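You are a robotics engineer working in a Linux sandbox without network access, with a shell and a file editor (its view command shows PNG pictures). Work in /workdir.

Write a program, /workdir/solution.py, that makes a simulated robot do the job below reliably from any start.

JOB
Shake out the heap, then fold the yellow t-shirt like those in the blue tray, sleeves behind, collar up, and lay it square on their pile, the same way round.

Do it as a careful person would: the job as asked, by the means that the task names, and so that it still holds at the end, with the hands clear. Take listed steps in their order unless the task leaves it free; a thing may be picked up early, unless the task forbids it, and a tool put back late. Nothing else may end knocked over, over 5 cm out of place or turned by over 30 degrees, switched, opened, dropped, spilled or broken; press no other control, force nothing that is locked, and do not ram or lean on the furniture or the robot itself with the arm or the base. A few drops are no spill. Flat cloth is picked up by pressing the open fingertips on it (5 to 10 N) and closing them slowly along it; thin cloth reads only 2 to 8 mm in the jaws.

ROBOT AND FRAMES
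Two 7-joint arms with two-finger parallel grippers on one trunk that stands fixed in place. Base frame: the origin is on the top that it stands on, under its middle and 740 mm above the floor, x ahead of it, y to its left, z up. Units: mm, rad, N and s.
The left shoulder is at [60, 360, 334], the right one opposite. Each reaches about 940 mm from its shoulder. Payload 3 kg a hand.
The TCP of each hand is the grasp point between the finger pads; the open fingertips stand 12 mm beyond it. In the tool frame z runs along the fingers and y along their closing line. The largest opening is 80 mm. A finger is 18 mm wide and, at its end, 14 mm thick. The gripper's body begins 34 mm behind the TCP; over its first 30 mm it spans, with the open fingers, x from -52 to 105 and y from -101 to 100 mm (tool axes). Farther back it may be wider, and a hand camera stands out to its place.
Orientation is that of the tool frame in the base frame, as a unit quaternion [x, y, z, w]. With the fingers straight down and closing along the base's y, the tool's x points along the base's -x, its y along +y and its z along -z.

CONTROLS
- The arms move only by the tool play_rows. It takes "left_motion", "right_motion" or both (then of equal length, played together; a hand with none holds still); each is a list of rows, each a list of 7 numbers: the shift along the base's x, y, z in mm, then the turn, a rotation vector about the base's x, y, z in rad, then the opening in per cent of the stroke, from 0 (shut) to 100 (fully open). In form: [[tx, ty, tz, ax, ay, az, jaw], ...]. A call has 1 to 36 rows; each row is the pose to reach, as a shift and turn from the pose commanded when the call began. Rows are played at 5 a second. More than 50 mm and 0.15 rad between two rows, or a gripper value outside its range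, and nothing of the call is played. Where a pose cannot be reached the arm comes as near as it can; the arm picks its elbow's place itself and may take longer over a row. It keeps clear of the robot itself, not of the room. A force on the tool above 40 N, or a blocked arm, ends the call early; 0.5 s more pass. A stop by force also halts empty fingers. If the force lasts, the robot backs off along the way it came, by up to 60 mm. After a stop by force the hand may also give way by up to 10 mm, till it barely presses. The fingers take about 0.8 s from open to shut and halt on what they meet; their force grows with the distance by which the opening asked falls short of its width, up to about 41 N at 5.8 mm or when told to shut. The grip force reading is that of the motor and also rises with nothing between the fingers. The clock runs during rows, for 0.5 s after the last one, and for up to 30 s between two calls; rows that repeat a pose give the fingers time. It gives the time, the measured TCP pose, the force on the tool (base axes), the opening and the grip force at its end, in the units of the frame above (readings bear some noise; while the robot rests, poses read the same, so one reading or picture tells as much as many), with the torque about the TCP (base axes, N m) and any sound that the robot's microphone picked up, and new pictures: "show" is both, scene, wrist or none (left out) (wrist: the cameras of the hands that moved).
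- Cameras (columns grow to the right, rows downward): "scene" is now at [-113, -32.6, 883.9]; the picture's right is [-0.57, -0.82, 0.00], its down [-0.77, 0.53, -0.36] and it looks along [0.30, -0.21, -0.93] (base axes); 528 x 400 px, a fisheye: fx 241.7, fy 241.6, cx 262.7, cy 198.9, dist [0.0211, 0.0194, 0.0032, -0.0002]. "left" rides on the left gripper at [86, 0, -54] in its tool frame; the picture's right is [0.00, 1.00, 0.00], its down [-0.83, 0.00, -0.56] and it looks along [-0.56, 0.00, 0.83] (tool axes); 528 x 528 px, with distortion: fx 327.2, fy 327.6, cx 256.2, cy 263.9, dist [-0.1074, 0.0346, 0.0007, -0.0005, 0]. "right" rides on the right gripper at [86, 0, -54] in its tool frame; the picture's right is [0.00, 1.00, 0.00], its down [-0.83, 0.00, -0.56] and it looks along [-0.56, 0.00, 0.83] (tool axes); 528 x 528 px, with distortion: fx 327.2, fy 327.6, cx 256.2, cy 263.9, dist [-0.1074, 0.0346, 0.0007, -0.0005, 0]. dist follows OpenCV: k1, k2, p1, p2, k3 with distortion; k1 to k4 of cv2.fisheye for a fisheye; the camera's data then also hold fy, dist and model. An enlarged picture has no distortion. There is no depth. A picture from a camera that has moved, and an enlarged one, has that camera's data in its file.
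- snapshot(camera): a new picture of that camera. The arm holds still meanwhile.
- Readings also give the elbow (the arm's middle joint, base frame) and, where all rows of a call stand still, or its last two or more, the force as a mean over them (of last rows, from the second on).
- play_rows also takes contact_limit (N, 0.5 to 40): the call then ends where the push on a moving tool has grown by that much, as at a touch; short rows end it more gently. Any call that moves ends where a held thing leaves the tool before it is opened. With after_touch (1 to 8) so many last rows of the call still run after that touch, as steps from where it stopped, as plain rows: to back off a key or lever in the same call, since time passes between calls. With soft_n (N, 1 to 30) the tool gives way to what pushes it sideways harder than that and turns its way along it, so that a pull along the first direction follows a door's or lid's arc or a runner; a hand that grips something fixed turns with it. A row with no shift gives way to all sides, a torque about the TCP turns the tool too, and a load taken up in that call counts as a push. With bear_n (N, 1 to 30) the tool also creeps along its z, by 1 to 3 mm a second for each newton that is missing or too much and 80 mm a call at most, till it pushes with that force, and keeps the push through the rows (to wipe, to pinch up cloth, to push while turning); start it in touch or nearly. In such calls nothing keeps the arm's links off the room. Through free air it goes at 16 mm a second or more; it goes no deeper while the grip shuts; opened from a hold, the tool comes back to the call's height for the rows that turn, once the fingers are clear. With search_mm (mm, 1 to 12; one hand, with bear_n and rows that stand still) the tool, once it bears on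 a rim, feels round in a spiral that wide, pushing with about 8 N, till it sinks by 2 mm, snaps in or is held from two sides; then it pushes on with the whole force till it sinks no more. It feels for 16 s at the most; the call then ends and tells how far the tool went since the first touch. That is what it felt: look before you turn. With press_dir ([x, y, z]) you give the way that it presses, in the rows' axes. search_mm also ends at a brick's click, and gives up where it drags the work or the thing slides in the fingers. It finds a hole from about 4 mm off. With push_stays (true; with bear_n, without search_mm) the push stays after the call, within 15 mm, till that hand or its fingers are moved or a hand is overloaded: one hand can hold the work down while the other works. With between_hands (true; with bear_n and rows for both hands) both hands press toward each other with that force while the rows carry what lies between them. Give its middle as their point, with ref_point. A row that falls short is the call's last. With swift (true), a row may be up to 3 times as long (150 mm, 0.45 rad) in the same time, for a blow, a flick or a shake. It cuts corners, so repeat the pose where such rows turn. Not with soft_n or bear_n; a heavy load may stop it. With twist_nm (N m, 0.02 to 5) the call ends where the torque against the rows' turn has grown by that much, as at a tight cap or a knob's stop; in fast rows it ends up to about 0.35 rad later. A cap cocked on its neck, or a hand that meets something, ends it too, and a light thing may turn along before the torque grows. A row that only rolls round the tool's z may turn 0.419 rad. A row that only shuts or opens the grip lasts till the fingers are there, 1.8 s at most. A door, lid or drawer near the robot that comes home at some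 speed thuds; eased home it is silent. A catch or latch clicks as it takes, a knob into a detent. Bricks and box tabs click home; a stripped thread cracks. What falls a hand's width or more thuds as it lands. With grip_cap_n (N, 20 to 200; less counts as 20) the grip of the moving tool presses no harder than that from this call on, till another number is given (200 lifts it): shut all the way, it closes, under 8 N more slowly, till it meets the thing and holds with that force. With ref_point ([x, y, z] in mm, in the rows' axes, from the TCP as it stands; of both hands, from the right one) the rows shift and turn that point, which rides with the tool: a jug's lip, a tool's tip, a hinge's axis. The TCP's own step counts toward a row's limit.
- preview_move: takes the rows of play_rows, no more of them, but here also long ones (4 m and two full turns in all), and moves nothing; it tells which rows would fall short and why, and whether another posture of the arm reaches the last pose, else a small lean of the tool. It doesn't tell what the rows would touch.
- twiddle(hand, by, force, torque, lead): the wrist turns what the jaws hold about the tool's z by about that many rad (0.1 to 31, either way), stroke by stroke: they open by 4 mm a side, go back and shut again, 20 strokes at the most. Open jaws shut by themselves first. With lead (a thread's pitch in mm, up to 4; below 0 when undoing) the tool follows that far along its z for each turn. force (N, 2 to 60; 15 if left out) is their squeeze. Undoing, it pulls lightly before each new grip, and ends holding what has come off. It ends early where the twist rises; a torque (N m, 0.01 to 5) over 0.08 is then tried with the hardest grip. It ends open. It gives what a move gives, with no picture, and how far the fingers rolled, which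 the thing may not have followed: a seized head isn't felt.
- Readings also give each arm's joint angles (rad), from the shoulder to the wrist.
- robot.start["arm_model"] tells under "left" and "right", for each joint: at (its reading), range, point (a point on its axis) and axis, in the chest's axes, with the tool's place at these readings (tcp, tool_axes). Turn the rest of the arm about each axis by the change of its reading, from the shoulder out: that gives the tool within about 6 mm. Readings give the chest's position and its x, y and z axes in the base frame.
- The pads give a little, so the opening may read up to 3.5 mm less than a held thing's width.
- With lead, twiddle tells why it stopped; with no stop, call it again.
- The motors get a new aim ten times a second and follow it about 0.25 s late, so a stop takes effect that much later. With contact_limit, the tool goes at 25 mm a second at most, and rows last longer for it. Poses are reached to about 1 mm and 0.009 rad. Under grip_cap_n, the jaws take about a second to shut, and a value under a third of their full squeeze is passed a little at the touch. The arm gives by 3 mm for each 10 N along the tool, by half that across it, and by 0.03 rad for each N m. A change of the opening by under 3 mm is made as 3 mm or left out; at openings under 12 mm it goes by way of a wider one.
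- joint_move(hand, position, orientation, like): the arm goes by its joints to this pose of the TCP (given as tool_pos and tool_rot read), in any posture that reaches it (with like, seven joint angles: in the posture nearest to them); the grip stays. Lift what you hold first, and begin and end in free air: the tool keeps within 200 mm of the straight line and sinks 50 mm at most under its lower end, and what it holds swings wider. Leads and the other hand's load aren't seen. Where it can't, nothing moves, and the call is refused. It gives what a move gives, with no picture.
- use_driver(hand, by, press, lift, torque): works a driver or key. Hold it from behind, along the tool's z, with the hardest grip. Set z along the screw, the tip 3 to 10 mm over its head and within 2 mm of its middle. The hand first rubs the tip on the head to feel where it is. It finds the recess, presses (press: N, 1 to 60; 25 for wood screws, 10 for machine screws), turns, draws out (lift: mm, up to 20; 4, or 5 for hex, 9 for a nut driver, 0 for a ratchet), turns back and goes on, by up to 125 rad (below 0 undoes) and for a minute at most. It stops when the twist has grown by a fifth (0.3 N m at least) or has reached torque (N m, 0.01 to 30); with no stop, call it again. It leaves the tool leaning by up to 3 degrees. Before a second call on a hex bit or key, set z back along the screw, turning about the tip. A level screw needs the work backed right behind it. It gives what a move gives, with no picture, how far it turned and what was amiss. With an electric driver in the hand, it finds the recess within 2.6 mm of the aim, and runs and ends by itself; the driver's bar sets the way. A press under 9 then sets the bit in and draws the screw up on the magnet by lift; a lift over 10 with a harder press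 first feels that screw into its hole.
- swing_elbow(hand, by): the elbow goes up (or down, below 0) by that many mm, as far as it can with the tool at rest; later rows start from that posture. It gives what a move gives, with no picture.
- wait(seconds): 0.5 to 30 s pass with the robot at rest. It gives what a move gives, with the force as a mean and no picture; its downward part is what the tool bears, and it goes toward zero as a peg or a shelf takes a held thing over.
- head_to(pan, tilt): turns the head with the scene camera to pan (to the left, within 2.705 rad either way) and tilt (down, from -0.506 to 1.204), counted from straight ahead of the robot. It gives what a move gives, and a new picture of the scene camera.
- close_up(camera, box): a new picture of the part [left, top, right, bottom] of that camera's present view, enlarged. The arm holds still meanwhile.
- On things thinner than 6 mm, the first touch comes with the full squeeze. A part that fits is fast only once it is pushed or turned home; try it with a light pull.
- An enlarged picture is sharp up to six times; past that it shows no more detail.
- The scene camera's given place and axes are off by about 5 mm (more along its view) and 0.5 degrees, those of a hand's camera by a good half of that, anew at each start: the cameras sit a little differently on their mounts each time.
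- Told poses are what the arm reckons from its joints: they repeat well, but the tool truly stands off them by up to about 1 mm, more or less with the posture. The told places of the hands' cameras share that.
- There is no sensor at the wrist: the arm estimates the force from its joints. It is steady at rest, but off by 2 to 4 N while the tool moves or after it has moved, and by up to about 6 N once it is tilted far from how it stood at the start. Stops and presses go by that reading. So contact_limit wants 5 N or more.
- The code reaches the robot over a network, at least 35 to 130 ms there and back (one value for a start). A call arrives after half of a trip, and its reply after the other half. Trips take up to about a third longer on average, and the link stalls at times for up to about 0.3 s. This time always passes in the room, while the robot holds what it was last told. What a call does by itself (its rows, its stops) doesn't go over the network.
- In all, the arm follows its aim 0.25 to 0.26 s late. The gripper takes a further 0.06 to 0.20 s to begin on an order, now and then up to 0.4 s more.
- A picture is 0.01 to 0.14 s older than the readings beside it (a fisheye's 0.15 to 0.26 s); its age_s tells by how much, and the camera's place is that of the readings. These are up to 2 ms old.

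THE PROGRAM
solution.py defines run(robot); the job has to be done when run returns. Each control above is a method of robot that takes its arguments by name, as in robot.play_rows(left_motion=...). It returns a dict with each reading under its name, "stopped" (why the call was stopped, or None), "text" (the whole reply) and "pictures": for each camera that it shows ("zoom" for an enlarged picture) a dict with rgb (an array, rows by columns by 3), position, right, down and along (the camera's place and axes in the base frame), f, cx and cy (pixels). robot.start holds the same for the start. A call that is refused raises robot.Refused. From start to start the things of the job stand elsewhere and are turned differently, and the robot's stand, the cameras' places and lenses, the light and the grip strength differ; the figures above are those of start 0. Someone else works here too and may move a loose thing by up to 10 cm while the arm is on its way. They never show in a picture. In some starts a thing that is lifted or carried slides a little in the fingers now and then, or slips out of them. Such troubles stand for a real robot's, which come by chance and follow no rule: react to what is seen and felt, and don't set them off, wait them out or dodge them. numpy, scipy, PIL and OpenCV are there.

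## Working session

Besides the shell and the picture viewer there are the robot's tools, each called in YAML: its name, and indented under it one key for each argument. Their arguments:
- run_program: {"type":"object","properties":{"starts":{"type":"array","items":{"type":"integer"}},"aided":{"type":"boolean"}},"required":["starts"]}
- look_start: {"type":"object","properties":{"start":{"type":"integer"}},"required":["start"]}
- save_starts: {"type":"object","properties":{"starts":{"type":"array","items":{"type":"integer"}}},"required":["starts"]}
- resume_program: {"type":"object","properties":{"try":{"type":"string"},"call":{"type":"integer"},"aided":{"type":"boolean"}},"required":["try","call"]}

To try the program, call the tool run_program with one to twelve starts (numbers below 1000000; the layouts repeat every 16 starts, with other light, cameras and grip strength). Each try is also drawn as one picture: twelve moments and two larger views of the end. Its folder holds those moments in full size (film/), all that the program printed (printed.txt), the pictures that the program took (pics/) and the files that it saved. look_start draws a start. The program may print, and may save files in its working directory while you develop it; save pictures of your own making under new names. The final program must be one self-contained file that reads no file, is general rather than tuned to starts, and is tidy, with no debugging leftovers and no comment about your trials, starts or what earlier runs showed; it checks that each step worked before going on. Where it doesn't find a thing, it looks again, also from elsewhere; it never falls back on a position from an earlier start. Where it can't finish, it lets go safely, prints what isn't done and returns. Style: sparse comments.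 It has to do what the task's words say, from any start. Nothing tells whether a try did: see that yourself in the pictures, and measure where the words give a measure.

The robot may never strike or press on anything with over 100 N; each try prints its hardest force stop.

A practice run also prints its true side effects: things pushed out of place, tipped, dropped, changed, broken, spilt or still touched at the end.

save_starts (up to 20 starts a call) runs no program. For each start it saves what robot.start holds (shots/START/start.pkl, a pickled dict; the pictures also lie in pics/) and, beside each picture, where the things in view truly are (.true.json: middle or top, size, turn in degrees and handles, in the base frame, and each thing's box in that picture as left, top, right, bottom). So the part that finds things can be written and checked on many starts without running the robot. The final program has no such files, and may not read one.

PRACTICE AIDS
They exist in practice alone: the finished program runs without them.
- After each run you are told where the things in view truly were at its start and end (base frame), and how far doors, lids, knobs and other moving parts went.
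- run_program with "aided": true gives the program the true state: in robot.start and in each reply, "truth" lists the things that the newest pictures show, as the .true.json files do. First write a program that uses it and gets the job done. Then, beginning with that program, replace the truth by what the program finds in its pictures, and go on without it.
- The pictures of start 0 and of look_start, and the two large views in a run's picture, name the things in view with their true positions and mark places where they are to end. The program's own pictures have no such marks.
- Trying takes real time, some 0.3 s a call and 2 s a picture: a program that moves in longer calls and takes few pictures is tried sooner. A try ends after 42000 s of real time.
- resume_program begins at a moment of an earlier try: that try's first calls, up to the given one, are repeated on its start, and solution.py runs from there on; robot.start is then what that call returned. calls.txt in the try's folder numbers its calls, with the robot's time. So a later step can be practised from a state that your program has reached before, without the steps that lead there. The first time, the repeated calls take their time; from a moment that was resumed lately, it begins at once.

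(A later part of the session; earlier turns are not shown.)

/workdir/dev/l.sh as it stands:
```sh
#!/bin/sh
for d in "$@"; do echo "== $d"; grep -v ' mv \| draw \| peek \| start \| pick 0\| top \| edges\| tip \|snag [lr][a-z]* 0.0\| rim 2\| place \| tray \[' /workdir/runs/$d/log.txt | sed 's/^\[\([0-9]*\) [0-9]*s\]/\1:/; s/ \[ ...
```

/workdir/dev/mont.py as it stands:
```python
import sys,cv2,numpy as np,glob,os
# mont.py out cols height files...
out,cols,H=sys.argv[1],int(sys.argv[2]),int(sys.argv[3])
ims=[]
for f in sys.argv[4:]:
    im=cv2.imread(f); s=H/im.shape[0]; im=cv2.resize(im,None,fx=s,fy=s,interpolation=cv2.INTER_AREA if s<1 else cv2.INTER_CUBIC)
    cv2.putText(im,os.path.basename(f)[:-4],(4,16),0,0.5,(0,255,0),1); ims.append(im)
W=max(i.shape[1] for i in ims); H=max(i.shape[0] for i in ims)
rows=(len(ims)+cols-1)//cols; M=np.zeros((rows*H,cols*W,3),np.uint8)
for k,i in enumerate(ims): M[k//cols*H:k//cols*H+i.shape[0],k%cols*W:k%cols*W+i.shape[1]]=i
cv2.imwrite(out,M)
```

```bash
cd /workdir; for s in 146 143 138 140; do N=200 W=110 dev/l.sh 029_start$s | sed 's/|[0-9]*: \(set 0 of [0-9]* False\|effort 0 slide 0\|profile[^|]*\|face [0-9]*\)//g; s/; another posture[^|]*//g'; tail -2 runs/029_start$s/log.txt | cut -c1-40; done
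```

```text
== 029_start146
7: pile [748. 453.] 137 [182. 223.] -1 |11: A 27600 False None yoke 0.35/0.51 []|11: grips []|11: set NONE of 0 least inf slack 0.0|29: length 408|37: length 416|49: A 71344 False None yoke 0.62/0.76 ['3.9/323', '11.2/228']|49: grips ['shoulders 0.0', 'side 7.9', 'side 15.2', 'side 15.9']|56: gaps [3.3, 3.3]|66: laid shoulders|70: A 120860 False match 0.54 short 57 sleeves 169 yoke 0.42/0.57 ['0.5/314', '5.1/347']|70: grips ['side 11.0', 'hem 11.4', 'side 11.9', 'side 15.7']|76: gaps [3.3, 2.3]|85: laid side|88: A 141620 True match 0.83 short 5 sleeves 213 yoke 0.69/0.82 ['0.2/308', '4.9/352']|88: grips ['shoulders 0.2', 'hem 12.8', 'side 16.0', 'side 19.1']|95: gaps [3.6, 3.3]|105: laid shoulders|108: A 125912 False match 0.61 short 70 sleeves 228 yoke 0.39/0.56 ['0.1/312', '5.1/303']|108: grips ['hem 9.9', 'side 13.9', 'side 14.7', 'side 17.5']|109: PV r (row 15: the arm would meet the robot's body; short by 41.0 mm and 0.0 rad|110: PV r (row 15: the arm would meet the robot's body; short by 41.0 mm and 0.0 rad|113: set 2 of 8 False|116: gaps [3.3, 3.0]|125: laid side|128: A 138340 True match 0.75 short 10 sleeves 196 yoke 0.69/0.80 ['1.0/287', '4.4/361']|128: grips ['shoulders 0.5', 'hem 9.4', 'hem 12.8', 'side 17.9']|132: PV l (row 11: the arm would meet the other arm; short by 24.0 mm and 0.035 rad|133: PV l (row 11: the arm would meet the other arm; short by 24.0 mm and 0.035 rad|134: PV r (row 11: the arm is stretched; short by 20.0 mm and 0.017 rad|135: PV r (row 11: the arm is stretched; short by 20.0 mm and 0.017 rad|139: set 4 of 8 False|142: gaps [4.0, 4.0]|152: laid hem|156: A 145068 False match 0.76 short 10 sleeves 218 yoke 0.72/0.76 ['0.5/302', '5.0/361']|156: effort 14676 slide 0|157: PV r (row 15: the arm is stretched; short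 by 23.0 mm and 0.0 rad|158: PV l (row 17: the arm would meet the other arm; short by 16.0 mm and 0.122 rad|158: pick NONE of 2|158: grips ['shoulders 1.7', 'side 12.3', 'side 15.0', 'side 15.8']|165: gaps [2.0, 3.0]|175: laid shoulders|179: A 133976 False match 0.65 short 27 sleeves 218 yoke 0.57/0.70 ['0.2/305', '4.4/317']|179: grips ['hem 8.1', 'hem 9.9', 'side 15.1']|184: PV r (row 12: the arm would meet the other arm; short by 7.0 mm and 0.017 rad|185: PV r (row 14: the arm would meet the other arm; short by 20.0 mm and 0.052 rad|188: set 2 of 6 False|191: gaps [2.6, 3.0]|194: PV l (row 13: joint 1 at its end (1 is at the shoulder); short by 13.0 mm and 0.087 rad; another postur|195: pick 1 of 10|202: laid hem|205: A 139428 False match 0.80 short 19 sleeves 215 yoke 0.75/0.84 ['2.4/271', '5.1/334']|206: effort 21002 slide 0|213: TEXT play_rows stopped in row 5 (left hand): FORCE|214: gaps [2.3, 4.3]|218: half -7.0 -2.0 0.0 intact 13.0 v -440.0 1.0 [-4. 2.] 1|224: gaps [3.0, 3.3]|229: strip [193. 437.] 0.91|229: effort 15524 slide 120|236: gaps [2.3, 5.9]|239: l (row 2: joint 5, 6 at its end (1 is at the shoulder); short by 20.0 mm and 0.122 rad)|240: l (row 1: joint 5, 6 at its end (1 is at the shoulder); short by 32.0 mm and 0.192 rad)|241: l (row 1: joint 5, 6 at its end (1 is at the shoulder); short by 31.0 mm and 0.192 rad)|242: l (row 1: joint 5, 6 at its end (1 is at the shoulder); short by 30.0 mm and 0.175 rad)|243: l (row 1: joint 5, 6 at its end (1 is at the shoulder); short by 30.0 mm and 0.175 rad)|244: l (row 1: joint 5, 6 at its end (1 is at the shoulder); short by 29.0 mm and 0.157 rad)|245: l (row 1: joint 5, 6 at its end (1 is at the shoulder); short by 29.0 mm and 0.157 rad)|246: l (row 1: joint 5, 6 at its end (1 is at the shoulder); short by 28.0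 mm and 0.157 rad)|247: l (row 1: joint 5, 6 at its end (1 is at the shoulder); short by 27.0 mm and 0.157 rad)|248: l (row 1: joint 5, 6 at its end (1 is at the shoulder); short by 27.0 mm and 0.14 rad)|250: JUMPED []|251: pile [738. 452.] 138 [182. 221.] 0 |254: parcel [201. 209.] 0.9 [ 5. -16.] at [410. 147.] 65 2828|254: plans [(7574, 'park', 410, 80, 79), (8711, 'park', 440, 110, 124), (9078, 'park', 410, 80, 139), (9324, '|259: move park [410. 80.] 80|262: gaps [7.9, 7.3]|266: QUIT|
[266 418s]   mv 11604 l [322, 33, 40] F[
[266 418s] QUIT
== 029_start143
8: pile [532. 119.] 133 [181. 223.] 0 |10: ASIDE [array([599., 41.]), array([ 392., -147.]), array([ 280., -248.])]|13: slide tray left [ 557. -52. 20. -139.] [ 625. -126. 20. -139.]|22: slide tray right [ 593. -124. 20. -49.] [ 386. -312. 20. -49.]|31: tray off [154. 2.] -0.1|34: slide tray right [ 557. -193. 20. 41.] [ 443. -296. 20. 41.]|42: tray off [-1. 4.] 0.0|44: annex (np.float64(254.61624145507812), np.float64(278.31486314712004))|47: A 28212 False None yoke 0.35/0.51 []|47: grips []|47: set NONE of 0 least inf slack 0.0|65: length 424|76: A 74364 False None yoke 0.44/0.59 ['3.1/313', '4.5/320']|76: grips ['side 7.3', 'side 8.5', 'side 14.9']|82: gaps [5.0, 3.8]|91: laid side|93: A 124812 False match 0.56 short 53 sleeves 214 yoke 0.68/0.74 ['4.7/336', '9.4/240']|93: grips ['shoulders 0.3', 'side 14.8', 'side 18.1', 'side 18.7']|102: gaps [3.2, 3.5]|112: laid shoulders|116: A 139808 False match 0.78 short 25 sleeves 232 yoke 0.58/0.76 ['0.1/304', '4.2/313']|116: grips ['hem 6.6', 'hem 6.7', 'side 11.4', 'side 14.8']|123: gaps [3.5, 3.8]|131: l (row 2: joint 4 at its end (1 is at the shoulder); short by 9.0 mm and 0.0 rad)|132: l (row 1: joint 4 at its end (1 is at the shoulder); short by 33.0 mm and 0.0 rad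)|133: l (row 1: joint 4 at its end (1 is at the shoulder); short by 29.0 mm and 0.0 rad)|134: l (row 1: joint 4 at its end (1 is at the shoulder); short by 29.0 mm and 0.0 rad)|135: l (row 1: joint 4 at its end (1 is at the shoulder); short by 29.0 mm and 0.0 rad)|136: l (row 1: joint 4 at its end (1 is at the shoulder); short by 29.0 mm and 0.0 rad)|137: l (row 1: joint 4 at its end (1 is at the shoulder); short by 29.0 mm and 0.0 rad)|138: l (row 1: joint 4 at its end (1 is at the shoulder); short by 29.0 mm and 0.0 rad)|139: l (row 1: joint 4 at its end (1 is at the shoulder); short by 29.0 mm and 0.0 rad)|140: l (row 1: joint 4 at its end (1 is at the shoulder); short by 29.0 mm and 0.0 rad)|140: SB a pose was out of reach|142: l (row 1: the arm would meet the robot's body; short by 4.0 mm and 0.0 rad)|144: l (row 1: joint 4 at its end (1 is at the shoulder); short by 41.0 mm and 0.0 rad)|145: l (row 1: joint 4 at its end (1 is at the shoulder); short by 39.0 mm and 0.017 rad)|146: l (row 1: joint 4 at its end (1 is at the shoulder); short by 39.0 mm and 0.0 rad)|147: l (row 1: joint 4 at its end (1 is at the shoulder); short by 39.0 mm and 0.017 rad)|148: l (row 1: joint 4 at its end (1 is at the shoulder); short by 39.0 mm and 0.0 rad)|149: l (row 1: joint 4 at its end (1 is at the shoulder); short by 39.0 mm and 0.017 rad)|150: l (row 1: joint 4 at its end (1 is at the shoulder); short by 39.0 mm and 0.0 rad)|151: l (row 1: joint 4 at its end (1 is at the shoulder); short by 39.0 mm and 0.0 rad)|152: l (row 1: joint 4 at its end (1 is at the shoulder); short by 39.0 mm and 0.017 rad)|153: l (row 1: joint 4 at its end (1 is at the shoulder); short by 39.0 mm and 0.0 rad)|155: l (row 1: joint 4 at its end (1 is at the shoulder); short by 90.0 mm and 0.244 rad)|157: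 JUMPED []|162: A 135564 False match 0.71 short 15 sleeves 195 yoke 0.67/0.81 ['1.9/317', '5.7/311']|162: grips ['hem 10.8', 'side 11.4', 'shoulders 12.0', 'side 14.7']|168: TEXT play_rows stopped in row 8 (right hand): the held thing left the tool; the commanded pose is now t|169: gaps [3.2, 4.5]|179: laid hem|183: A 130900 False match 0.71 short 18 sleeves 174 yoke 0.60/0.78 ['0.6/317', '6.7/257']|183: grips ['shoulders 0.0', 'side 15.2', 'side 17.6', 'side 17.8']|189: gaps [3.2, 3.0]|199: laid shoulders|202: A 139896 False match 0.85 short 10 sleeves 219 yoke 0.66/0.81 ['0.1/307', '5.2/292']|202: effort 1513 slide 0|203: effort 7464 slide 0|211: gaps [2.8, 3.0]|216: half -11.0 -1.0 9.0 intact 6.0 v -434.0 2.0 [-4. -1.] -1|216: effort 1389 slide 0|223: gaps [4.0, 2.8]|228: strip [194. 437.] 0.92|228: effort 12216 slide 90|236: gaps [4.0, 5.0]|240: pile [ 280. -243.] 134 [181. 223.] -1 |244: parcel [196. 241.] 0.9 [ 8. -21.] at [434. 189.] 107 2916|244: plans [(6236, 'park', 530, 230, 137), (6394, 'park', 590, 170, 137), (7814, 'park', 500, 200, 152), (8169|249: move park [530. 230.] 137|252: gaps [7.8, 8.5]|263: pile [ 280. -242.] 133 [182. 222.] 0 |265: parcel [220. 231.] 0.86 [ 8. -18.] at [526. 235.] 140 2392|265: REJECTED parcel|265: A 43848 True None yoke 0.36/0.53 ['11.1/214', '16.3/213']|265: grips ['side 20.3', 'side 21.4']|271: gaps [3.8, 3.5]|277: r (row 11: the arm would meet the other arm; short by 36.0 mm and 0.0 rad)|278: r (row 2: the arm would meet the other arm; short by 10.0 mm and 0.0 rad)|278: REFUSED play_rows row 1 steps farther than a row can; nothing moved|278: SB play_rows was refused: row 1 steps farther than a row can; nothing moved|280: r (row 1: the arm would meet the other arm; short by 9.0 mm and 0.0 rad)|282: QUIT|
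[282 404s]   mv 11506 l [440, 80, 110] F
[282 404s] QUIT
== 029_start138
6: pile [510. 543.] -177 [183. 222.] 0 |10: A 29144 False None yoke 0.37/0.54 []|10: grips []|10: set NONE of 0 least inf slack 0.0|15: r (row 4: the arm would meet the other arm; short by 26.0 mm and 0.0 rad)|29: length 417|41: A 91776 False None yoke 0.70/0.84 ['6.9/288', '9.3/301']|41: grips ['shoulders 0.0', 'side 13.3', 'side 14.3', 'side 16.5']|48: gaps [2.1, 2.8]|58: laid shoulders|61: A 143068 False match 0.88 short 8 sleeves 205 yoke 0.68/0.76 ['0.2/314', '7.9/245']|62: PV l (row 10: the arm would meet the other arm; short by 26.0 mm and 0.035 rad|63: pick 1 of 2|65: r (row 7: the arm would meet the other arm; short by 45.0 mm and 0.035 rad)|72: gaps [3.1, 3.1]|77: half -16.0 1.0 7.0 intact 6.0 v -429.0 4.0 [2. 1.] 0|78: PV l (row 10: the arm would meet the other arm; short by 26.0 mm and 0.035 rad|81: set 1 of 2 False|84: gaps [3.1, 3.5]|89: strip [187. 431.] 0.92|89: effort 3777 slide 0|91: REFUSED joint_move it found no way there; nothing moved|95: gaps [4.5, 4.5]|101: pile [510. 544.] -177 [184. 223.] 0 |104: parcel [190. 193.] 0.92 [ 9. 28.] at [641. 11.] -1 2644|104: REJECTED parcel|104: A 33452 True None yoke 0.32/0.47 []|104: grips []|104: set NONE of 0 least inf slack 0.0|110: gaps [5.6]|124: length 431|135: A 98596 False None yoke 0.75/0.83 ['7.3/350', '9.3/253']|135: grips ['shoulders 0.0', 'side 14.4', 'side 15.5', 'side 15.7']|136: PV l (row 7: the arm would meet the other arm; short by 32.0 mm and 0.052 rad|137: PV l (row 7: the arm would meet the other arm; short by 32.0 mm and 0.052 rad|140: set 2 of 8 False|143: gaps [2.8, 3.5]|152: laid side|154: A 138464 True match 0.72 short 29 sleeves 197 yoke 0.49/0.71 ['0.2/308', '6.2/257']|154: grips ['hem 2.4', 'side 14.5', 'side 14.8',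 'side 15.3']|161: gaps [2.8, 2.8]|164: PV l (row 27: joint 1 at its end (1 is at the shoulder); short by 7.0 mm and 0.0 rad|165: PV r (row 27: joint 1 at its end (1 is at the shoulder); short by 7.0 mm and 0.0 rad|166: PV l (row 26: joint 1 at its end (1 is at the shoulder); short by 29.0 mm and 0.0 rad|167: PV r (row 27: joint 1 at its end (1 is at the shoulder); short by 48.0 mm and 0.0 rad|168: PV r (row 29: joint 1, 2 at its end (1 is at the shoulder); short by 30.0 mm and 0.0 rad; another postu|169: PV l (row 27: joint 1 at its end (1 is at the shoulder); short by 39.0 mm and 0.0 rad|170: PV l (row 29: joint 1, 2 at its end (1 is at the shoulder); short by 30.0 mm and 0.0 rad; another postu|171: PV r (row 28: joint 1, 2 at its end (1 is at the shoulder); short by 35.0 mm and 0.0 rad; another postu|172: PV l (row 26: joint 1 at its end (1 is at the shoulder); short by 18.0 mm and 0.0 rad|173: PV r (row 26: joint 1 at its end (1 is at the shoulder); short by 10.0 mm and 0.0 rad|173: pick NONE of 10|177: l (row 13: joint 1 at its end (1 is at the shoulder); short by 7.0 mm and 0.0 rad)|177: REFUSED play_rows row 1 steps farther than a row can; nothing moved|177: SB play_rows was refused: row 1 steps farther than a row can; nothing moved|190: A 127048 False match 0.54 short 16 sleeves 189 yoke 0.52/0.74 ['0.2/307', '2.6/315']|190: grips ['hem 2.3', 'hem 4.6', 'side 16.0', 'side 17.7']|197: gaps [3.5, 3.1]|207: laid hem|209: A 141400 False match 0.84 short 4 sleeves 213 yoke 0.70/0.86 ['1.4/310', '3.9/318']|209: effort 366 slide 0|210: effort 394 slide 0|219: gaps [3.1, 3.1]|224: half -24.0 6.0 9.0 intact 3.0 v -431.0 4.0 [-2. -1.] 0|224: effort 505 slide 0|233: gaps [3.5, 2.8]|235: QUIT|
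[235 371s]   mv 11503 l [538, -33, 103] 
[235 371s] QUIT
== 029_start140
7: pile [ 356. -484.] 46 [184. 222.] 2 |12: A 28620 False None yoke 0.36/0.53 []|12: grips []|12: set NONE of 0 least inf slack 0.0|32: length 453|43: A 73192 False None yoke 0.41/0.50 ['3.4/308', '5.0/341']|43: grips ['side 8.0', 'side 9.1', 'side 15.4']|50: gaps [3.0, 3.0]|59: laid side|62: A 135104 True match 0.66 short 35 sleeves 240 yoke 0.79/0.88 ['5.1/269', '6.6/340']|62: grips ['shoulders 0.4', 'side 14.8', 'side 15.9', 'side 16.3']|63: PV l (row 12: the arm would meet the other arm; short by 9.0 mm and 0.017 rad|64: PV l (row 12: the arm would meet the other arm; short by 9.0 mm and 0.017 rad|65: PV l (row 8: the arm would meet the other arm; short by 9.0 mm and 0.017 rad|66: PV l (row 8: the arm would meet the other arm; short by 9.0 mm and 0.017 rad|70: set 4 of 8 False|73: gaps [3.0, 2.4]|82: laid side|86: A 142400 True match 0.77 short 23 sleeves 240 yoke 0.75/0.77 ['1.7/275', '5.9/347']|86: grips ['shoulders 1.0', 'hem 5.2', 'side 14.8', 'side 15.9']|87: PV l (row 10: the arm would meet the other arm; short by 9.0 mm and 0.017 rad|88: PV l (row 10: the arm would meet the other arm; short by 9.0 mm and 0.017 rad|90: REFUSED joint_move it found no way there; nothing moved|92: set 2 of 8 False|95: gaps [3.2, 2.2]|105: laid hem|108: A 136932 False match 0.66 short 15 sleeves 244 yoke 0.87/0.93 ['0.4/309', '4.5/319']|108: grips ['shoulders 0.0', 'side 9.4', 'side 13.8', 'side 15.5']|114: gaps [3.0, 3.2]|124: laid shoulders|127: A 145952 False match 0.94 short 7 sleeves 244 yoke 0.78/0.84 ['0.1/307', '5.5/334']|127: effort 7646 slide 0|128: effort 188 slide 0|134: gaps [2.4, 3.2]|139: half -4.0 -1.0 3.0 intact 4.0 v -433.0 2.0 [ 1. -2.] 0|139: effort 7799 slide 0|146: gaps [3.2, 3.2]|151: strip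 [186. 435.] 0.94|151: effort 20350 slide 30|157: gaps [3.8, 3.5]|163: pile [ 357. -484.] 47 [183. 223.] 0 |166: parcel [188. 234.] 0.92 [ 0. -24.] at [366. -83.] -120 2428|166: plans [(20438, 'park', 500, 110, 150), (22600, 'park', 470, 170, -29), (22607, 'park', 440, 170, 150), (2|170: move park [500. 110.] 150|173: gaps [7.3, 5.9]|183: pile [ 356. -484.] 47 [183. 223.] -1 |186: parcel [191. 232.] 0.93 [ 1. -21.] at [494. 118.] 153 2520|186: plans [(7712, 'slide', 410, -130, 120), (13481, 'park', 560, 80, 138), (14544, 'park', 530, 110, 123), (1|187: move slide [ 410. -130.] 121|191: slide tray right [ 316. -649. 20. -44.] [ 560. -207. 20. 31.]|200: pile [ 412. -128.] 122 [184. 222.] 0 |202: parcel [192. 233.] 0.92 [ 1. -21.] at [494. 118.] 154 2516|202: plans [(-1700, 'lay', 409, -129, 121), (10010, 'park', 530, 80, 138), (12444, 'park', 470, 110, 153), (13|207: move lay [ 410. -130.] 121|210: gaps [3.5, 6.2]|211: SB the hands did not get all layers of the folded shirt|220: pile [ 412. -127.] 123 [183. 223.] -1 |224: parcel [192. 229.] 0.92 [ 1. -23.] at [483. 120.] 157 2608|224: plans [(-3561, 'lay', 409, -129, 121), (9222, 'park', 530, 80, 141), (12139, 'park', 470, 110, 156), (149|227: move lay [ 410. -130.] 121|230: gaps [5.9, 6.8]|238: TEXT play_rows None the right forearm leant on something, up to 19 N|239: TEXT play_rows None the right forearm leant on something, up to 19 N|242: tray off [-205. 292.] 75.5|245: slide tray right [ 560. -207. 20. 31.] [ 316. -649. 20. -44.]|254: tray off [-3. 1.] 0.7|258: FINAL beyond [[15.0, -11.0], [18.0, 11.0]] off [10. 10.] skew -3 hull 3168.0 2580.0|261: square False|266: TEXT play_rows stopped in row 4 (right hand): the force on the tool changed by as much as was asked; th|282: length 349|283: QUIT|
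[283 420s]   mv 11546 l [575, 140, 470] 
[283 420s] QUIT
```

```bash
cd /workdir; for s in 136 132 134 137; do N=200 W=110 dev/l.sh 029_start$s | sed 's/|[0-9]*: \(set 0 of [0-9]* False\|effort 0 slide 0\|profile[^|]*\|face [0-9]*\|grips \[\]\|set NONE of 0[^|]*\)//g; s/; another postu[^|]*//g; s/the arm would meet the other arm; short by/ARM/g; s/ (1 is at the shoulder); short by//g'; tail -2 runs/029_start$s/log.txt | cut -c1-40; done; for s in 130 139 128 142; do grep "FINAL\|final height\|REJECT\|SETB" runs/029_start$s/log.txt | cut -c1-200; grep " mv " runs/029_start$s/log.txt | tail -1 | cut -c1-30; done
```

```text
== 029_start136
6: pile [ 418. -422.] 49 [182. 224.] 0 |11: A 27760 False None yoke 0.36/0.52 []|29: length 467|40: A 89508 False None yoke 0.81/0.93 ['7.2/303', '10.1/287']|40: grips ['shoulders 0.0', 'side 11.2', 'side 14.6', 'side 15.2']|48: gaps [2.3, 2.8]|53: l (row 2: ARM 16.0 mm and 0.0 rad)|54: l (row 2: ARM 16.0 mm and 0.0 rad)|60: laid shoulders|63: A 139676 False match 0.72 short 13 sleeves 240 yoke 0.72/0.81 ['0.4/306', '5.8/324']|63: effort 8166 slide 0|64: PV r (row 11: ARM 33.0 mm and 0.07 rad|65: PV l (row 9: ARM 10.0 mm and 0.035 rad|65: pick NONE of 2|65: grips ['hem 5.4', 'side 12.3', 'shoulders 12.5', 'side 13.4']|67: REFUSED joint_move it found no way there; nothing moved|71: TEXT play_rows stopped in row 4 (right hand): FORCE|72: gaps [0.0, 4.3]|72: MISSED ['left']|76: gaps [3.3, 4.3]|79: PV r (row 27: joint 1 at its end 27.0 mm and 0.0 rad|80: pick 1 of 10|87: laid hem|91: A 130384 False match 0.70 short 17 sleeves 176 yoke 0.70/0.89 ['2.7/306', '4.5/312']|91: grips ['shoulders 0.2', 'side 8.8', 'side 10.9', 'hem 16.7']|97: gaps [2.9, 2.6]|107: laid shoulders|109: A 138720 False match 0.76 short 13 sleeves 212 yoke 0.72/0.82 ['1.2/288',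 '6.0/345']|109: effort 6733 slide 0|110: effort 3 slide 0|116: gaps [3.3, 3.0]|120: half -12.0 -7.0 -1.0 intact 12.0 v -437.0 -1.0 [0. 1.] 0|120: effort 6207 slide 0|126: gaps [3.2, 2.8]|130: strip [184. 429.] 0.91|130: effort 21835 slide 0|138: gaps [5.0, 3.9]|143: pile [ 418. -423.] 49 [183. 222.] 1 |146: parcel [191. 187.] 0.83 [ 3. 10.] at [563. -64.] -40 2808|146: REJECTED parcel|146: A 29724 True None yoke 0.31/0.46 []|153: gaps [6.4]|167: length 445|179: A 51924 True None yoke 0.42/0.56 ['6.0/345', '8.9/291']|179: grips ['side 10.4', 'side 13.2', 'side 19.4']|186: gaps [3.3, 3.5]|195: laid side|199: A 126464 True match 0.54 short 43 sleeves 223 yoke 0.64/0.84 ['0.2/306', '4.9/334']|199: grips ['shoulders 0.2', 'hem 11.0', 'side 12.9', 'side 16.2']|207: gaps [2.9, 4.5]|217: laid shoulders|221: A 106352 False match 0.47 short 109 sleeves 203 yoke 0.47/0.55 ['6.9/279', '7.6/248']|221: grips ['side 10.9', 'side 11.6', 'side 14.8', 'side 17.7']|227: gaps [3.6, 2.2]|231: QUIT|
[231 334s]   mv 11567 l [601, 211, 500] 
[231 334s] QUIT
== 029_start132
6: pile [ 409. -437.] 45 [182. 224.] 0 |11: A 29336 False None yoke 0.35/0.52 []|30: length 462|41: A 84496 False None yoke 0.68/0.80 ['6.9/300', '10.3/261']|41: grips ['shoulders 0.0', 'side 14.0', 'side 14.4', 'side 17.3']|48: gaps [2.5, 4.0]|58: laid shoulders|62: A 126228 False match 0.55 short 50 sleeves 207 yoke 0.70/0.87 ['0.6/312', '5.2/332']|62: grips ['hem 3.4', 'side 10.8', 'side 11.3', 'shoulders 12.5']|63: PV l (row 11: ARM 25.0 mm and 0.052 rad|64: PV l (row 11: ARM 25.0 mm and 0.052 rad|69: set 2 of 8 False|72: gaps [3.1, 3.4]|81: laid side|85: A 146592 False match 0.82 short 8 sleeves 245 yoke 0.85/0.86 ['1.7/283', '6.0/326']|85: grips ['shoulders 1.3', 'hem 4.6', 'side 15.5', 'side 16.9']|86: PV l (row 11: ARM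 24.0 mm and 0.052 rad|87: PV l (row 11: ARM 24.0 mm and 0.052 rad|89: REFUSED joint_move it found no way there; nothing moved|91: set 2 of 8 False|93: TEXT play_rows stopped in row 8 (right hand): FORCE|94: gaps [3.1, 3.7]|97: PV r (row 27: joint 1 at its end 23.0 mm and 0.0 rad|98: pick 1 of 10|105: laid hem|109: A 136556 False match 0.83 short 8 sleeves 188 yoke 0.67/0.85 ['0.2/302', '4.8/346']|109: effort 4 slide 0|110: effort 1727 slide 0|117: gaps [5.0, 5.6]|122: half -52.0 -12.0 -9.0 intact 9.0 v -435.0 4.0 [4. 2.] 0|122: effort 5 slide 0|128: gaps [2.5, 2.5]|132: strip [181. 438.] 0.93|132: effort 18381 slide 30|139: gaps [4.3, 3.7]|146: pile [ 409. -437.] 45 [183. 224.] -1 |149: parcel [187. 234.] 0.87 [ -8. -16.] at [564. 90.] 36 2188|149: plans [(11132, 'park', 440, 110, 20), (11248, 'park', 470, 140, -24), (12862, 'park', 440, 110, -9), (130|153: move park [440. 110.] 21|155: TEXT play_rows stopped in row 8 (right hand): the held thing left the tool; the commanded pose is now t|156: gaps [7.4, 7.8]|167: pile [ 408. -437.] 45 [183. 224.] -1 |170: parcel [196. 241.] 0.87 [-16. -16.] at [455. 113.] 23 2040|170: plans [(6553, 'slide', 440, -160, 28), (11943, 'park', 470, 140, -22), (12420, 'park', 440, 110, 22), (14|171: move slide [ 440. -160.] 29|174: slide tray right [ 363. -599. 20. -46.] [ 358. -307. 20. -61.]|183: pile [ 448. -156.] 30 [183. 224.] -1 |185: parcel [196. 242.] 0.86 [-16. -16.] at [454. 114.] 23 2012|185: plans [(603, 'lay', 443, -154, 28), (7935, 'park', 470, 110, -21), (8994, 'park', 530, 80, -36), (9538, '|187: REFUSED joint_move it found no way there; nothing moved|188: move lay [ 444. -155.] 28|190: TEXT play_rows stopped in row 6 (right hand): FORCE|191: gaps [8.7, 1.9]|192: SB the hands did not get all layers of the folded shirt|201: pile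 [ 448. -156.] 30 [183. 223.] 0 |206: parcel [198. 232.] 0.87 [-16. -22.] at [455. 116.] 25 2476|206: plans [(-1326, 'lay', 444, -155, 28), (7961, 'park', 470, 110, -20), (8691, 'park', 530, 80, -35), (9357,|210: move lay [ 444. -155.] 28|213: gaps [8.7, 1.2]|214: SB the hands did not get all layers of the folded shirt|223: pile [ 448. -156.] 30 [183. 224.] -1 |228: parcel [201. 230.] 0.85 [-17. -23.] at [460. 123.] 28 2424|228: plans [(-5221, 'lay', 444, -154, 28), (8105, 'park', 470, 110, -16), (8292, 'park', 530, 80, -31), (8869,|231: move lay [ 444. -155.] 28|234: gaps [8.4, 2.2]|235: SB the hands did not get all layers of the folded shirt|244: pile [ 448. -157.] 30 [183. 223.] 0 |249: REJECTED parcel|251: tray off [-176. 222.] -15.2|254: slide tray right [ 362. -301. 20. -62.] [ 363. -599. 20. -46.]|262: tray off [4. 6.] -0.0|264: A 40584 True None yoke 0.36/0.53 []|270: gaps [6.2]|284: length 419|295: A 48440 False None yoke 0.58/0.70 ['5.0/299', '10.0/269']|295: grips ['side 9.4', 'side 14.3']|302: gaps [2.5, 4.0]|305: QUIT|
[305 437s]   mv 11551 l [597, 216, 500] 
[305 437s] QUIT
== 029_start134
8: pile [831. 358.] 139 [183. 223.] 0 |13: A 29284 False None yoke 0.36/0.53 []|31: length 472|43: A 94304 False None yoke 0.73/0.88 ['8.5/292', '9.4/267']|43: grips ['shoulders 0.0', 'side 12.5', 'side 13.6', 'side 15.8']|49: gaps [2.4, 2.4]|52: PV l (row 28: joint 1, 2 at its end 6.0 mm and 0.0 rad|53: pick 1 of 10|60: laid shoulders|63: A 150732 False match 0.88 short 6 sleeves 250 yoke 0.78/0.77 ['0.2/309', '6.5/344']|63: effort 7471 slide 0|64: effort 228 slide 0|72: gaps [0.0, 2.4]|72: MISSED ['left']|76: gaps [3.4, 2.4]|80: half -1.0 3.0 17.0 intact 4.0 v -435.0 5.0 [0. 2.] 0|80: effort 7363 slide 0|88: gaps [2.6, 2.4]|93: strip [208. 441.] 0.88|93: REJECTED strip|93: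 A 81332 False None yoke 0.34/0.50 ['12.9/202']|93: grips ['side 17.0']|98: TEXT play_rows stopped in row 8 (left hand): the held thing left the tool; the commanded pose is now the|99: gaps [4.8, 3.4]|108: laid side|111: A 91520 False None yoke 0.41/0.59 ['5.1/370', '8.1/234']|111: grips ['side 13.1', 'side 16.1', 'side 20.7']|112: PV l (row 9: ARM 9.0 mm and 0.017 rad|113: PV l (row 8: ARM 32.0 mm and 0.052 rad|116: set 2 of 6 False|119: gaps [4.1, 3.8]|128: laid side|130: A 88320 True None yoke 0.39/0.57 ['3.8/344', '4.4/252']|130: grips ['side 11.9', 'side 12.7', 'side 17.7']|136: gaps [3.6]|150: length 327|158: length 410|166: length 426|177: A 85488 True None yoke 0.34/0.43 ['3.1/313', '3.7/351']|177: grips ['side 7.7', 'side 10.5']|184: gaps [2.9, 3.4]|193: laid side|197: A 146064 False match 0.83 short 11 sleeves 242 yoke 0.81/0.83 ['0.7/292', '4.2/318']|197: grips ['shoulders 0.0', 'hem 5.3', 'hem 7.6', 'side 15.7']|203: gaps [3.1, 2.6]|206: PV l (row 11: ARM 11.0 mm and 0.052 rad|207: pick 1 of 10|214: laid shoulders|216: A 147128 False match 0.88 short 17 sleeves 244 yoke 0.66/0.67 ['0.3/313', '5.6/330']|216: grips ['hem 2.3', 'side 9.8', 'side 12.1', 'side 12.3']|222: gaps [2.6, 2.6]|225: PV r (row 26: joint 1 at its end 11.0 mm and 0.0 rad|226: pick 1 of 10|233: laid hem|235: A 146288 False match 0.75 short 2 sleeves 200 yoke 0.71/0.85 ['0.4/323', '6.5/264']|236: effort 1892 slide 0|242: TEXT play_rows stopped in row 8 (right hand): the held thing left the tool; the commanded pose is now t|243: gaps [2.4, 3.1]|248: half -7.0 1.0 5.0 intact 2.0 v -438.0 6.0 [0. 2.] 0|252: QUIT|
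[252 352s]   mv 11508 l [724, 62, 18] F[
[252 352s] QUIT
== 029_start137
6: pile [838. 425.] 133 [183. 224.] -1 |10: A 28412 False None yoke 0.35/0.51 []|28: length 414|41: A 51076 False None yoke 0.36/0.52 ['11.8/217', '13.1/223']|41: grips ['side 17.1', 'side 19.0']|48: gaps [4.2, 4.6]|57: laid side|61: A 97200 False None yoke 0.43/0.53 ['4.7/259', '5.1/355']|61: grips ['side 12.7', 'side 13.2', 'side 14.9']|67: gaps [3.8, 3.8]|76: laid side|78: A 109764 True match 0.43 short 47 sleeves 153 yoke 0.52/0.74 ['5.6/272', '6.2/295']|78: grips ['side 14.7', 'side 14.7']|85: gaps [2.7, 2.3]|94: laid side|97: A 117884 False match 0.34 short 43 sleeves 221 yoke 0.47/0.62 ['2.0/277', '4.3/346']|97: grips ['hem 9.8', 'hem 12.4', 'side 13.9', 'side 16.6']|102: PV l (row 9: ARM 1.0 mm and 0.14 rad|103: PV l (row 9: ARM 1.0 mm and 0.14 rad|104: PV l (row 19: ARM 33.0 mm and 0.017 rad|105: PV l (row 19: ARM 33.0 mm and 0.017 rad|108: set 6 of 8 False|111: gaps [2.3, 2.3]|120: laid side|123: A 116048 True match 0.43 short 48 sleeves 217 yoke 0.60/0.78 ['5.9/255', '8.7/280']|123: grips ['side 17.7', 'side 17.9', 'side 21.4']|131: TEXT play_rows stopped in row 1 (left hand): FORCE|132: gaps [2.7, 2.7]|141: laid side|143: A 124088 True match 0.44 short 40 sleeves 228 yoke 0.63/0.81 ['3.7/276', '7.9/290']|143: grips ['shoulders 0.0', 'hem 11.5', 'side 17.0', 'side 20.0']|149: gaps [3.0, 3.4]|159: laid shoulders|161: A 129296 False match 0.64 short 60 sleeves 213 yoke 0.40/0.58 ['0.5/317', '5.7/306']|161: grips ['hem 2.5', 'side 9.7', 'side 13.2', 'side 13.4']|167: gaps [3.0, 2.7]|177: laid hem|179: A 142096 False match 0.83 short 2 sleeves 187 yoke 0.71/0.89 ['0.5/322', '6.8/256']|180: effort 7537 slide 0|187: gaps [2.7, 3.8]|192: half -12.0 3.0 7.0 intact 2.0 v -437.0 6.0 [1. 3.] 0|198: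 gaps [3.4, 4.2]|202: strip [186. 440.] 0.93|202: effort 19484 slide 60|203: PV l (row 16: the arm would meet the robot's body; short by 5.0 mm and 0.0 rad|204: PV l (row 17: the arm would meet the robot's body; short by 5.0 mm and 0.0 rad|208: set 2 of 6 False|211: gaps [4.2, 5.3]|217: pile [838. 425.] 133 [183. 223.] -1 |220: parcel [186. 226.] 0.9 [ 7. -17.] at [562. 174.] 34 2804|220: plans [(7871, 'park', 410, 20, 79), (8559, 'park', 380, 50, 64), (8770, 'park', 440, 50, 94), (8990, 'par|224: move park [410. 20.] 79|227: gaps [8.7, 8.0]|238: pile [837. 425.] 133 [183. 223.] -1 |241: parcel [203. 226.] 0.86 [ 11. -22.] at [415. 32.] 77 2620|241: plans [(2227, 'slide', 650, 230, 131), (2350, 'slide', 590, 260, 146), (2960, 'slide', 530, 290, 146), (6|242: move slide [650. 230.] 131|245: slide tray left [ 862. 253. 20. -139.] [ 677. 62. 20. -139.]|253: pile [649. 235.] 131 [184. 223.] 0 |255: parcel [204. 227.] 0.86 [ 10. -23.] at [415. 32.] 77 2652|255: plans [(-3115, 'lay', 647, 231, 130), (1894, 'slide', 650, 230, 130), (2074, 'slide', 590, 290, 130), (21|259: REFUSED joint_move it found no way there; nothing moved|260: move lay [648. 232.] 131|263: gaps [7.2, 7.2]|265: QUIT|
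[265 393s]   mv 11527 l [621, 381, 273] 
[265 393s] QUIT
[224 340s] final height 73.41366510510761 TRUE centre [-7. -5.] corners [[-107, -97], [86, -102], [96, 85], [-107, 90]] neck [11. 99.] top 81.0 piles [(749, 460, 35, 47), (739, 464, 14, 44), (748, 454
[224 340s] FINAL beyond [[15.0, -6.0], [5.0, -2.0]] off [-3. -5.] skew -5 hull 3215.25 2528.0
[225 343s]   mv 10183 l [520, 
[205 328s] final height 76.33482581446125 TRUE centre [ 1. -7.] corners [[-89, -100], [81, -114], [95, 101], [-98, 106]] neck [ -1. 119.] top 80.0 piles [(393, -452, 35, -44), (397, -442, 14, -47), (3
[205 328s] FINAL beyond [[4.0, 1.0], [7.0, 13.0]] off [-5. -3.] skew -4 hull 3258.0 2740.0
[206 331s]   mv 9448 l [520, 4
[283 385s] final height 63.82941778180675 TRUE centre [-1. -1.] corners [[-84, -108], [81, -99], [112, 94], [-107, 91]] neck [ 18. 107.] top 80.0 piles [(550, 161, 35, 48), (539, 164, 14, 45), (548, 1
[283 385s] FINAL beyond [[8.0, -4.0], [14.0, -1.0]] off [  7. -11.] skew -3 hull 3291.75 2584.0
[284 388s]   mv 10223 l [520, 
[191 282s] final height 70.11250131459492 TRUE centre [ 1. -0.] corners [[-76, -104], [92, -83], [93, 100], [-100, 88]] neck [-25.  98.] top 86.0 piles [(416, 649, 35, 93), (405, 643, 14, 91), (419, 6
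[191 282s] FINAL beyond [[5.0, -9.0], [13.0, 8.0]] off [2. 1.] skew 8 hull 3512.25 2588.0
[192 285s]   mv 8236 l [520, 4
```

```bash
cd /workdir; python3 dev/mont.py view/m.png 4 380 $(ls runs/029_start138/d*_strip.png | head -1) $(ls runs/029_start138/d*_parcel.png | head -1) $(ls runs/029_start136/d*_strip.png | head -1) $(ls runs/029_start136/d*_parcel.png | head -1) $(ls runs/029_start143/d*_strip.png | head -1) $(ls runs/029_start143/d*_parcel.png | head -2) $(ls runs/029_start134/d*_strip.png | head -1); grep -A9 "^\[89 .* strip \[" runs/029_start138/log.txt | cut -c1-230; grep "^\[9[4-9] .* mv" runs/029_start138/log.txt | cut -c1-230; grep "^\[13[6-9] .* mv\|^\[14[01] .* mv\|^\[130 .*draw\|^\[146 .*draw" runs/029_start136/log.txt | cut -c1-230
```

```text
[89 143s] strip [187. 431.] 0.92
[89 143s] profile [(-74, 89), (-79, 90), (-82, 91), (-85, 92), (-90, 95), (-90, 95)] v -429 1
[89 143s] draw 12 strip cent=[480,10,8] corn=[[708,-83,7],[703,94,11],[292,89,5],[292,-61,10]] own_=[[705,45,17],[702,-35,23],[384,-1,28],[382,58,18]] neck=[290,8,2] top_=48
[89 143s] effort 3777 slide 0
[91 148s]   mv 5045 l [310, 86, 109] F[0, 1, -1] g43.0 q[2.2, -0.7, -1.7, 2.8, -1.5, 0.5, 0.2] e(-36,142) r [312, -55, 109] F[2, -2, 0] g40.2 q[0.8, 0.1, 0.3, 2.8, 0.8, 0.1, -1.4] e(-96,-81)
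[91 148s] REFUSED joint_move it found no way there; nothing moved
[92 148s] set 0 of 6 False
[93 151s]   mv 5121 l [312, 87, 22] F[0, 0, -1] g43.0 q[2.4, -0.9, -2.1, 2.6, -1.9, 0.6, 0.4] e(-96,123) r [311, -55, 22] F[1, 0, 2] g40.6 q[0.1, 0.6, 0.9, 2.6, 1.1, -0.4, -1.8] e(-219,-87)
[94 154s]   mv 5283 l [327, 85, 17] F[-1, 2, 6] g10.5 q[2.5, -0.9, -2.1, 2.6, -1.9, 0.5, 0.4] e(-96,125) r [327, -54, 18] F[-1, 0, 5] g10.8 q[0.1, 0.6, 0.8, 2.6, 1.1, -0.4, -1.9] e(-220,-91)
[95 155s]   mv 5362 l [327, 86, 21] F[0, 1, -1] g4.5 q[2.4, -0.9, -2.1, 2.6, -1.9, 0.5, 0.4] e(-93,126) r [327, -55, 23] F[1, 0, -1] g4.5 q[0.1, 0.6, 0.8, 2.6, 1.1, -0.4, -1.9] e(-215,-92)
[94 154s]   mv 5283 l [327, 85, 17] F[-1, 2, 6] g10.5 q[2.5, -0.9, -2.1, 2.6, -1.9, 0.5, 0.4] e(-96,125) r [327, -54, 18] F[-1, 0, 5] g10.8 q[0.1, 0.6, 0.8, 2.6, 1.1, -0.4, -1.9] e(-220,-91)
[95 155s]   mv 5362 l [327, 86, 21] F[0, 1, -1] g4.5 q[2.4, -0.9, -2.1, 2.6, -1.9, 0.5, 0.4] e(-93,126) r [327, -55, 23] F[1, 0, -1] g4.5 q[0.1, 0.6, 0.8, 2.6, 1.1, -0.4, -1.9] e(-215,-92)
[96 160s]   mv 5692 l [730, 75, 32] F[0, -1, -1] g4.5 q[2.8, -1.4, -2.1, 1.4, -1.0, 0.9, -0.8] e(-190,51) r [724, -60, 32] F[2, 0, 0] g4.5 q[0.5, 0.9, -0.1, 1.5, 0.4, 0.7, -1.5] e(-285,-128)
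[97 162s]   mv 5832 l [755, 74, 107] F[1, -1, 0] g39.5 q[2.8, -1.3, -2.0, 1.3, -1.0, 1.1, -0.9] e(-197,41) r [748, -61, 106] F[2, 0, 0] g39.5 q[0.5, 0.9, -0.1, 1.4, 0.4, 0.8, -1.4] e(-274,-121)
[98 164s]   mv 5920 l [567, 562, 347] F[1, -1, 2] g39.5 q[1.8, -0.5, -2.0, 1.7, -0.4, 1.7, 0.3] e(31,155) r [521, -400, 380] F[1, 1, -1] g39.5 q[0.4, -0.3, -0.5, 2.3, -0.2, 1.2, -0.5] e(42,47)
[99 168s]   mv 5932 l [567, 563, 348] F[1, 0, 2] g39.5 q[-0.4, 0.2, -0.0, 1.7, 0.0, 1.6, -0.0] e(-59,56)
[130 188s] draw 21 strip cent=[435,33,8] corn=[[232,90,2],[543,-172,7],[669,-37,1],[343,214,10]] own_=[[622,-78,16],[534,-169,3],[370,137,21],[361,76,7]] neck=[273,147,2] top_=32
[136 195s]   mv 6589 l [344, 197, 21] F[-1, 1, 1] g43.2 q[0.5, 0.3, 0.1, 2.7, 1.3, 0.2, -2.9] e(-165,-92) r [250, 94, 22] F[-2, 0, 1] g42.8 q[1.3, 0.5, -0.2, 2.4, -0.9, 0.0, 1.1] e(-202,-211)
[137 198s]   mv 6725 l [356, 187, 17] F[-2, 2, 4] g13.8 q[0.5, 0.3, 0.1, 2.7, 1.3, 0.2, -2.9] e(-173,-96) r [261, 84, 18] F[-1, 2, 9] g13.5 q[1.3, 0.5, -0.3, 2.4, -0.9, -0.0, 1.1] e(-205,-213)
[138 200s]   mv 6853 l [356, 186, 22] F[-1, 0, 0] g5.0 q[0.5, 0.3, 0.1, 2.7, 1.3, 0.2, -2.9] e(-167,-94) r [260, 83, 22] F[0, 0, 0] g3.9 q[1.3, 0.5, -0.2, 2.4, -0.9, 0.0, 1.1] e(-203,-207)
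[139 203s]   mv 7107 l [665, -66, 32] F[0, 0, 0] g5.0 q[0.6, 1.0, -0.1, 1.2, 0.4, 0.9, -1.9] e(-309,-181) r [587, -178, 31] F[0, 1, 1] g3.9 q[-0.0, 0.6, 0.3, 2.3, -0.1, 0.1, -0.5] e(-183,-17)
[140 205s]   mv 7244 l [683, -83, 108] F[-1, 1, -1] g39.9 q[0.6, 1.0, -0.1, 1.1, 0.4, 1.1, -1.9] e(-305,-175) r [607, -193, 108] F[0, 0, 0] g39.8 q[-0.2, 0.4, 0.4, 2.3, -0.1, 0.3, -0.6] e(-141,1)
[141 208s]   mv 7328 l [520, 400, 379] F[-1, 0, 0] g39.9 q[0.5, -0.4, -0.6, 2.3, -0.2, 1.2, -0.4] e(53,60) r [472, -434, 347] F[0, 1, 1] g39.8 q[-0.3, -0.2, 0.2, 2.2, 0.0, 1.5, -0.0] e(-24,-2)
[146 213s] draw 22 parcel cent=[566,-74,9] corn=[[443,-79,24],[594,-190,-51],[694,-72,-35],[547,55,17]] own_=[[630,-82,-11],[540,-174,-20],[536,-118,16],[600,-49,16]] neck=[625,-122,-59] top_=41
[146 213s] draw 23 state cent=[566,-74,9] corn=[[443,-79,24],[594,-190,-51],[694,-72,-35],[547,55,17]] own_=[[630,-82,-11],[540,-174,-20],[536,-118,16],[600,-49,16]] neck=[625,-122,-59] top_=41
```

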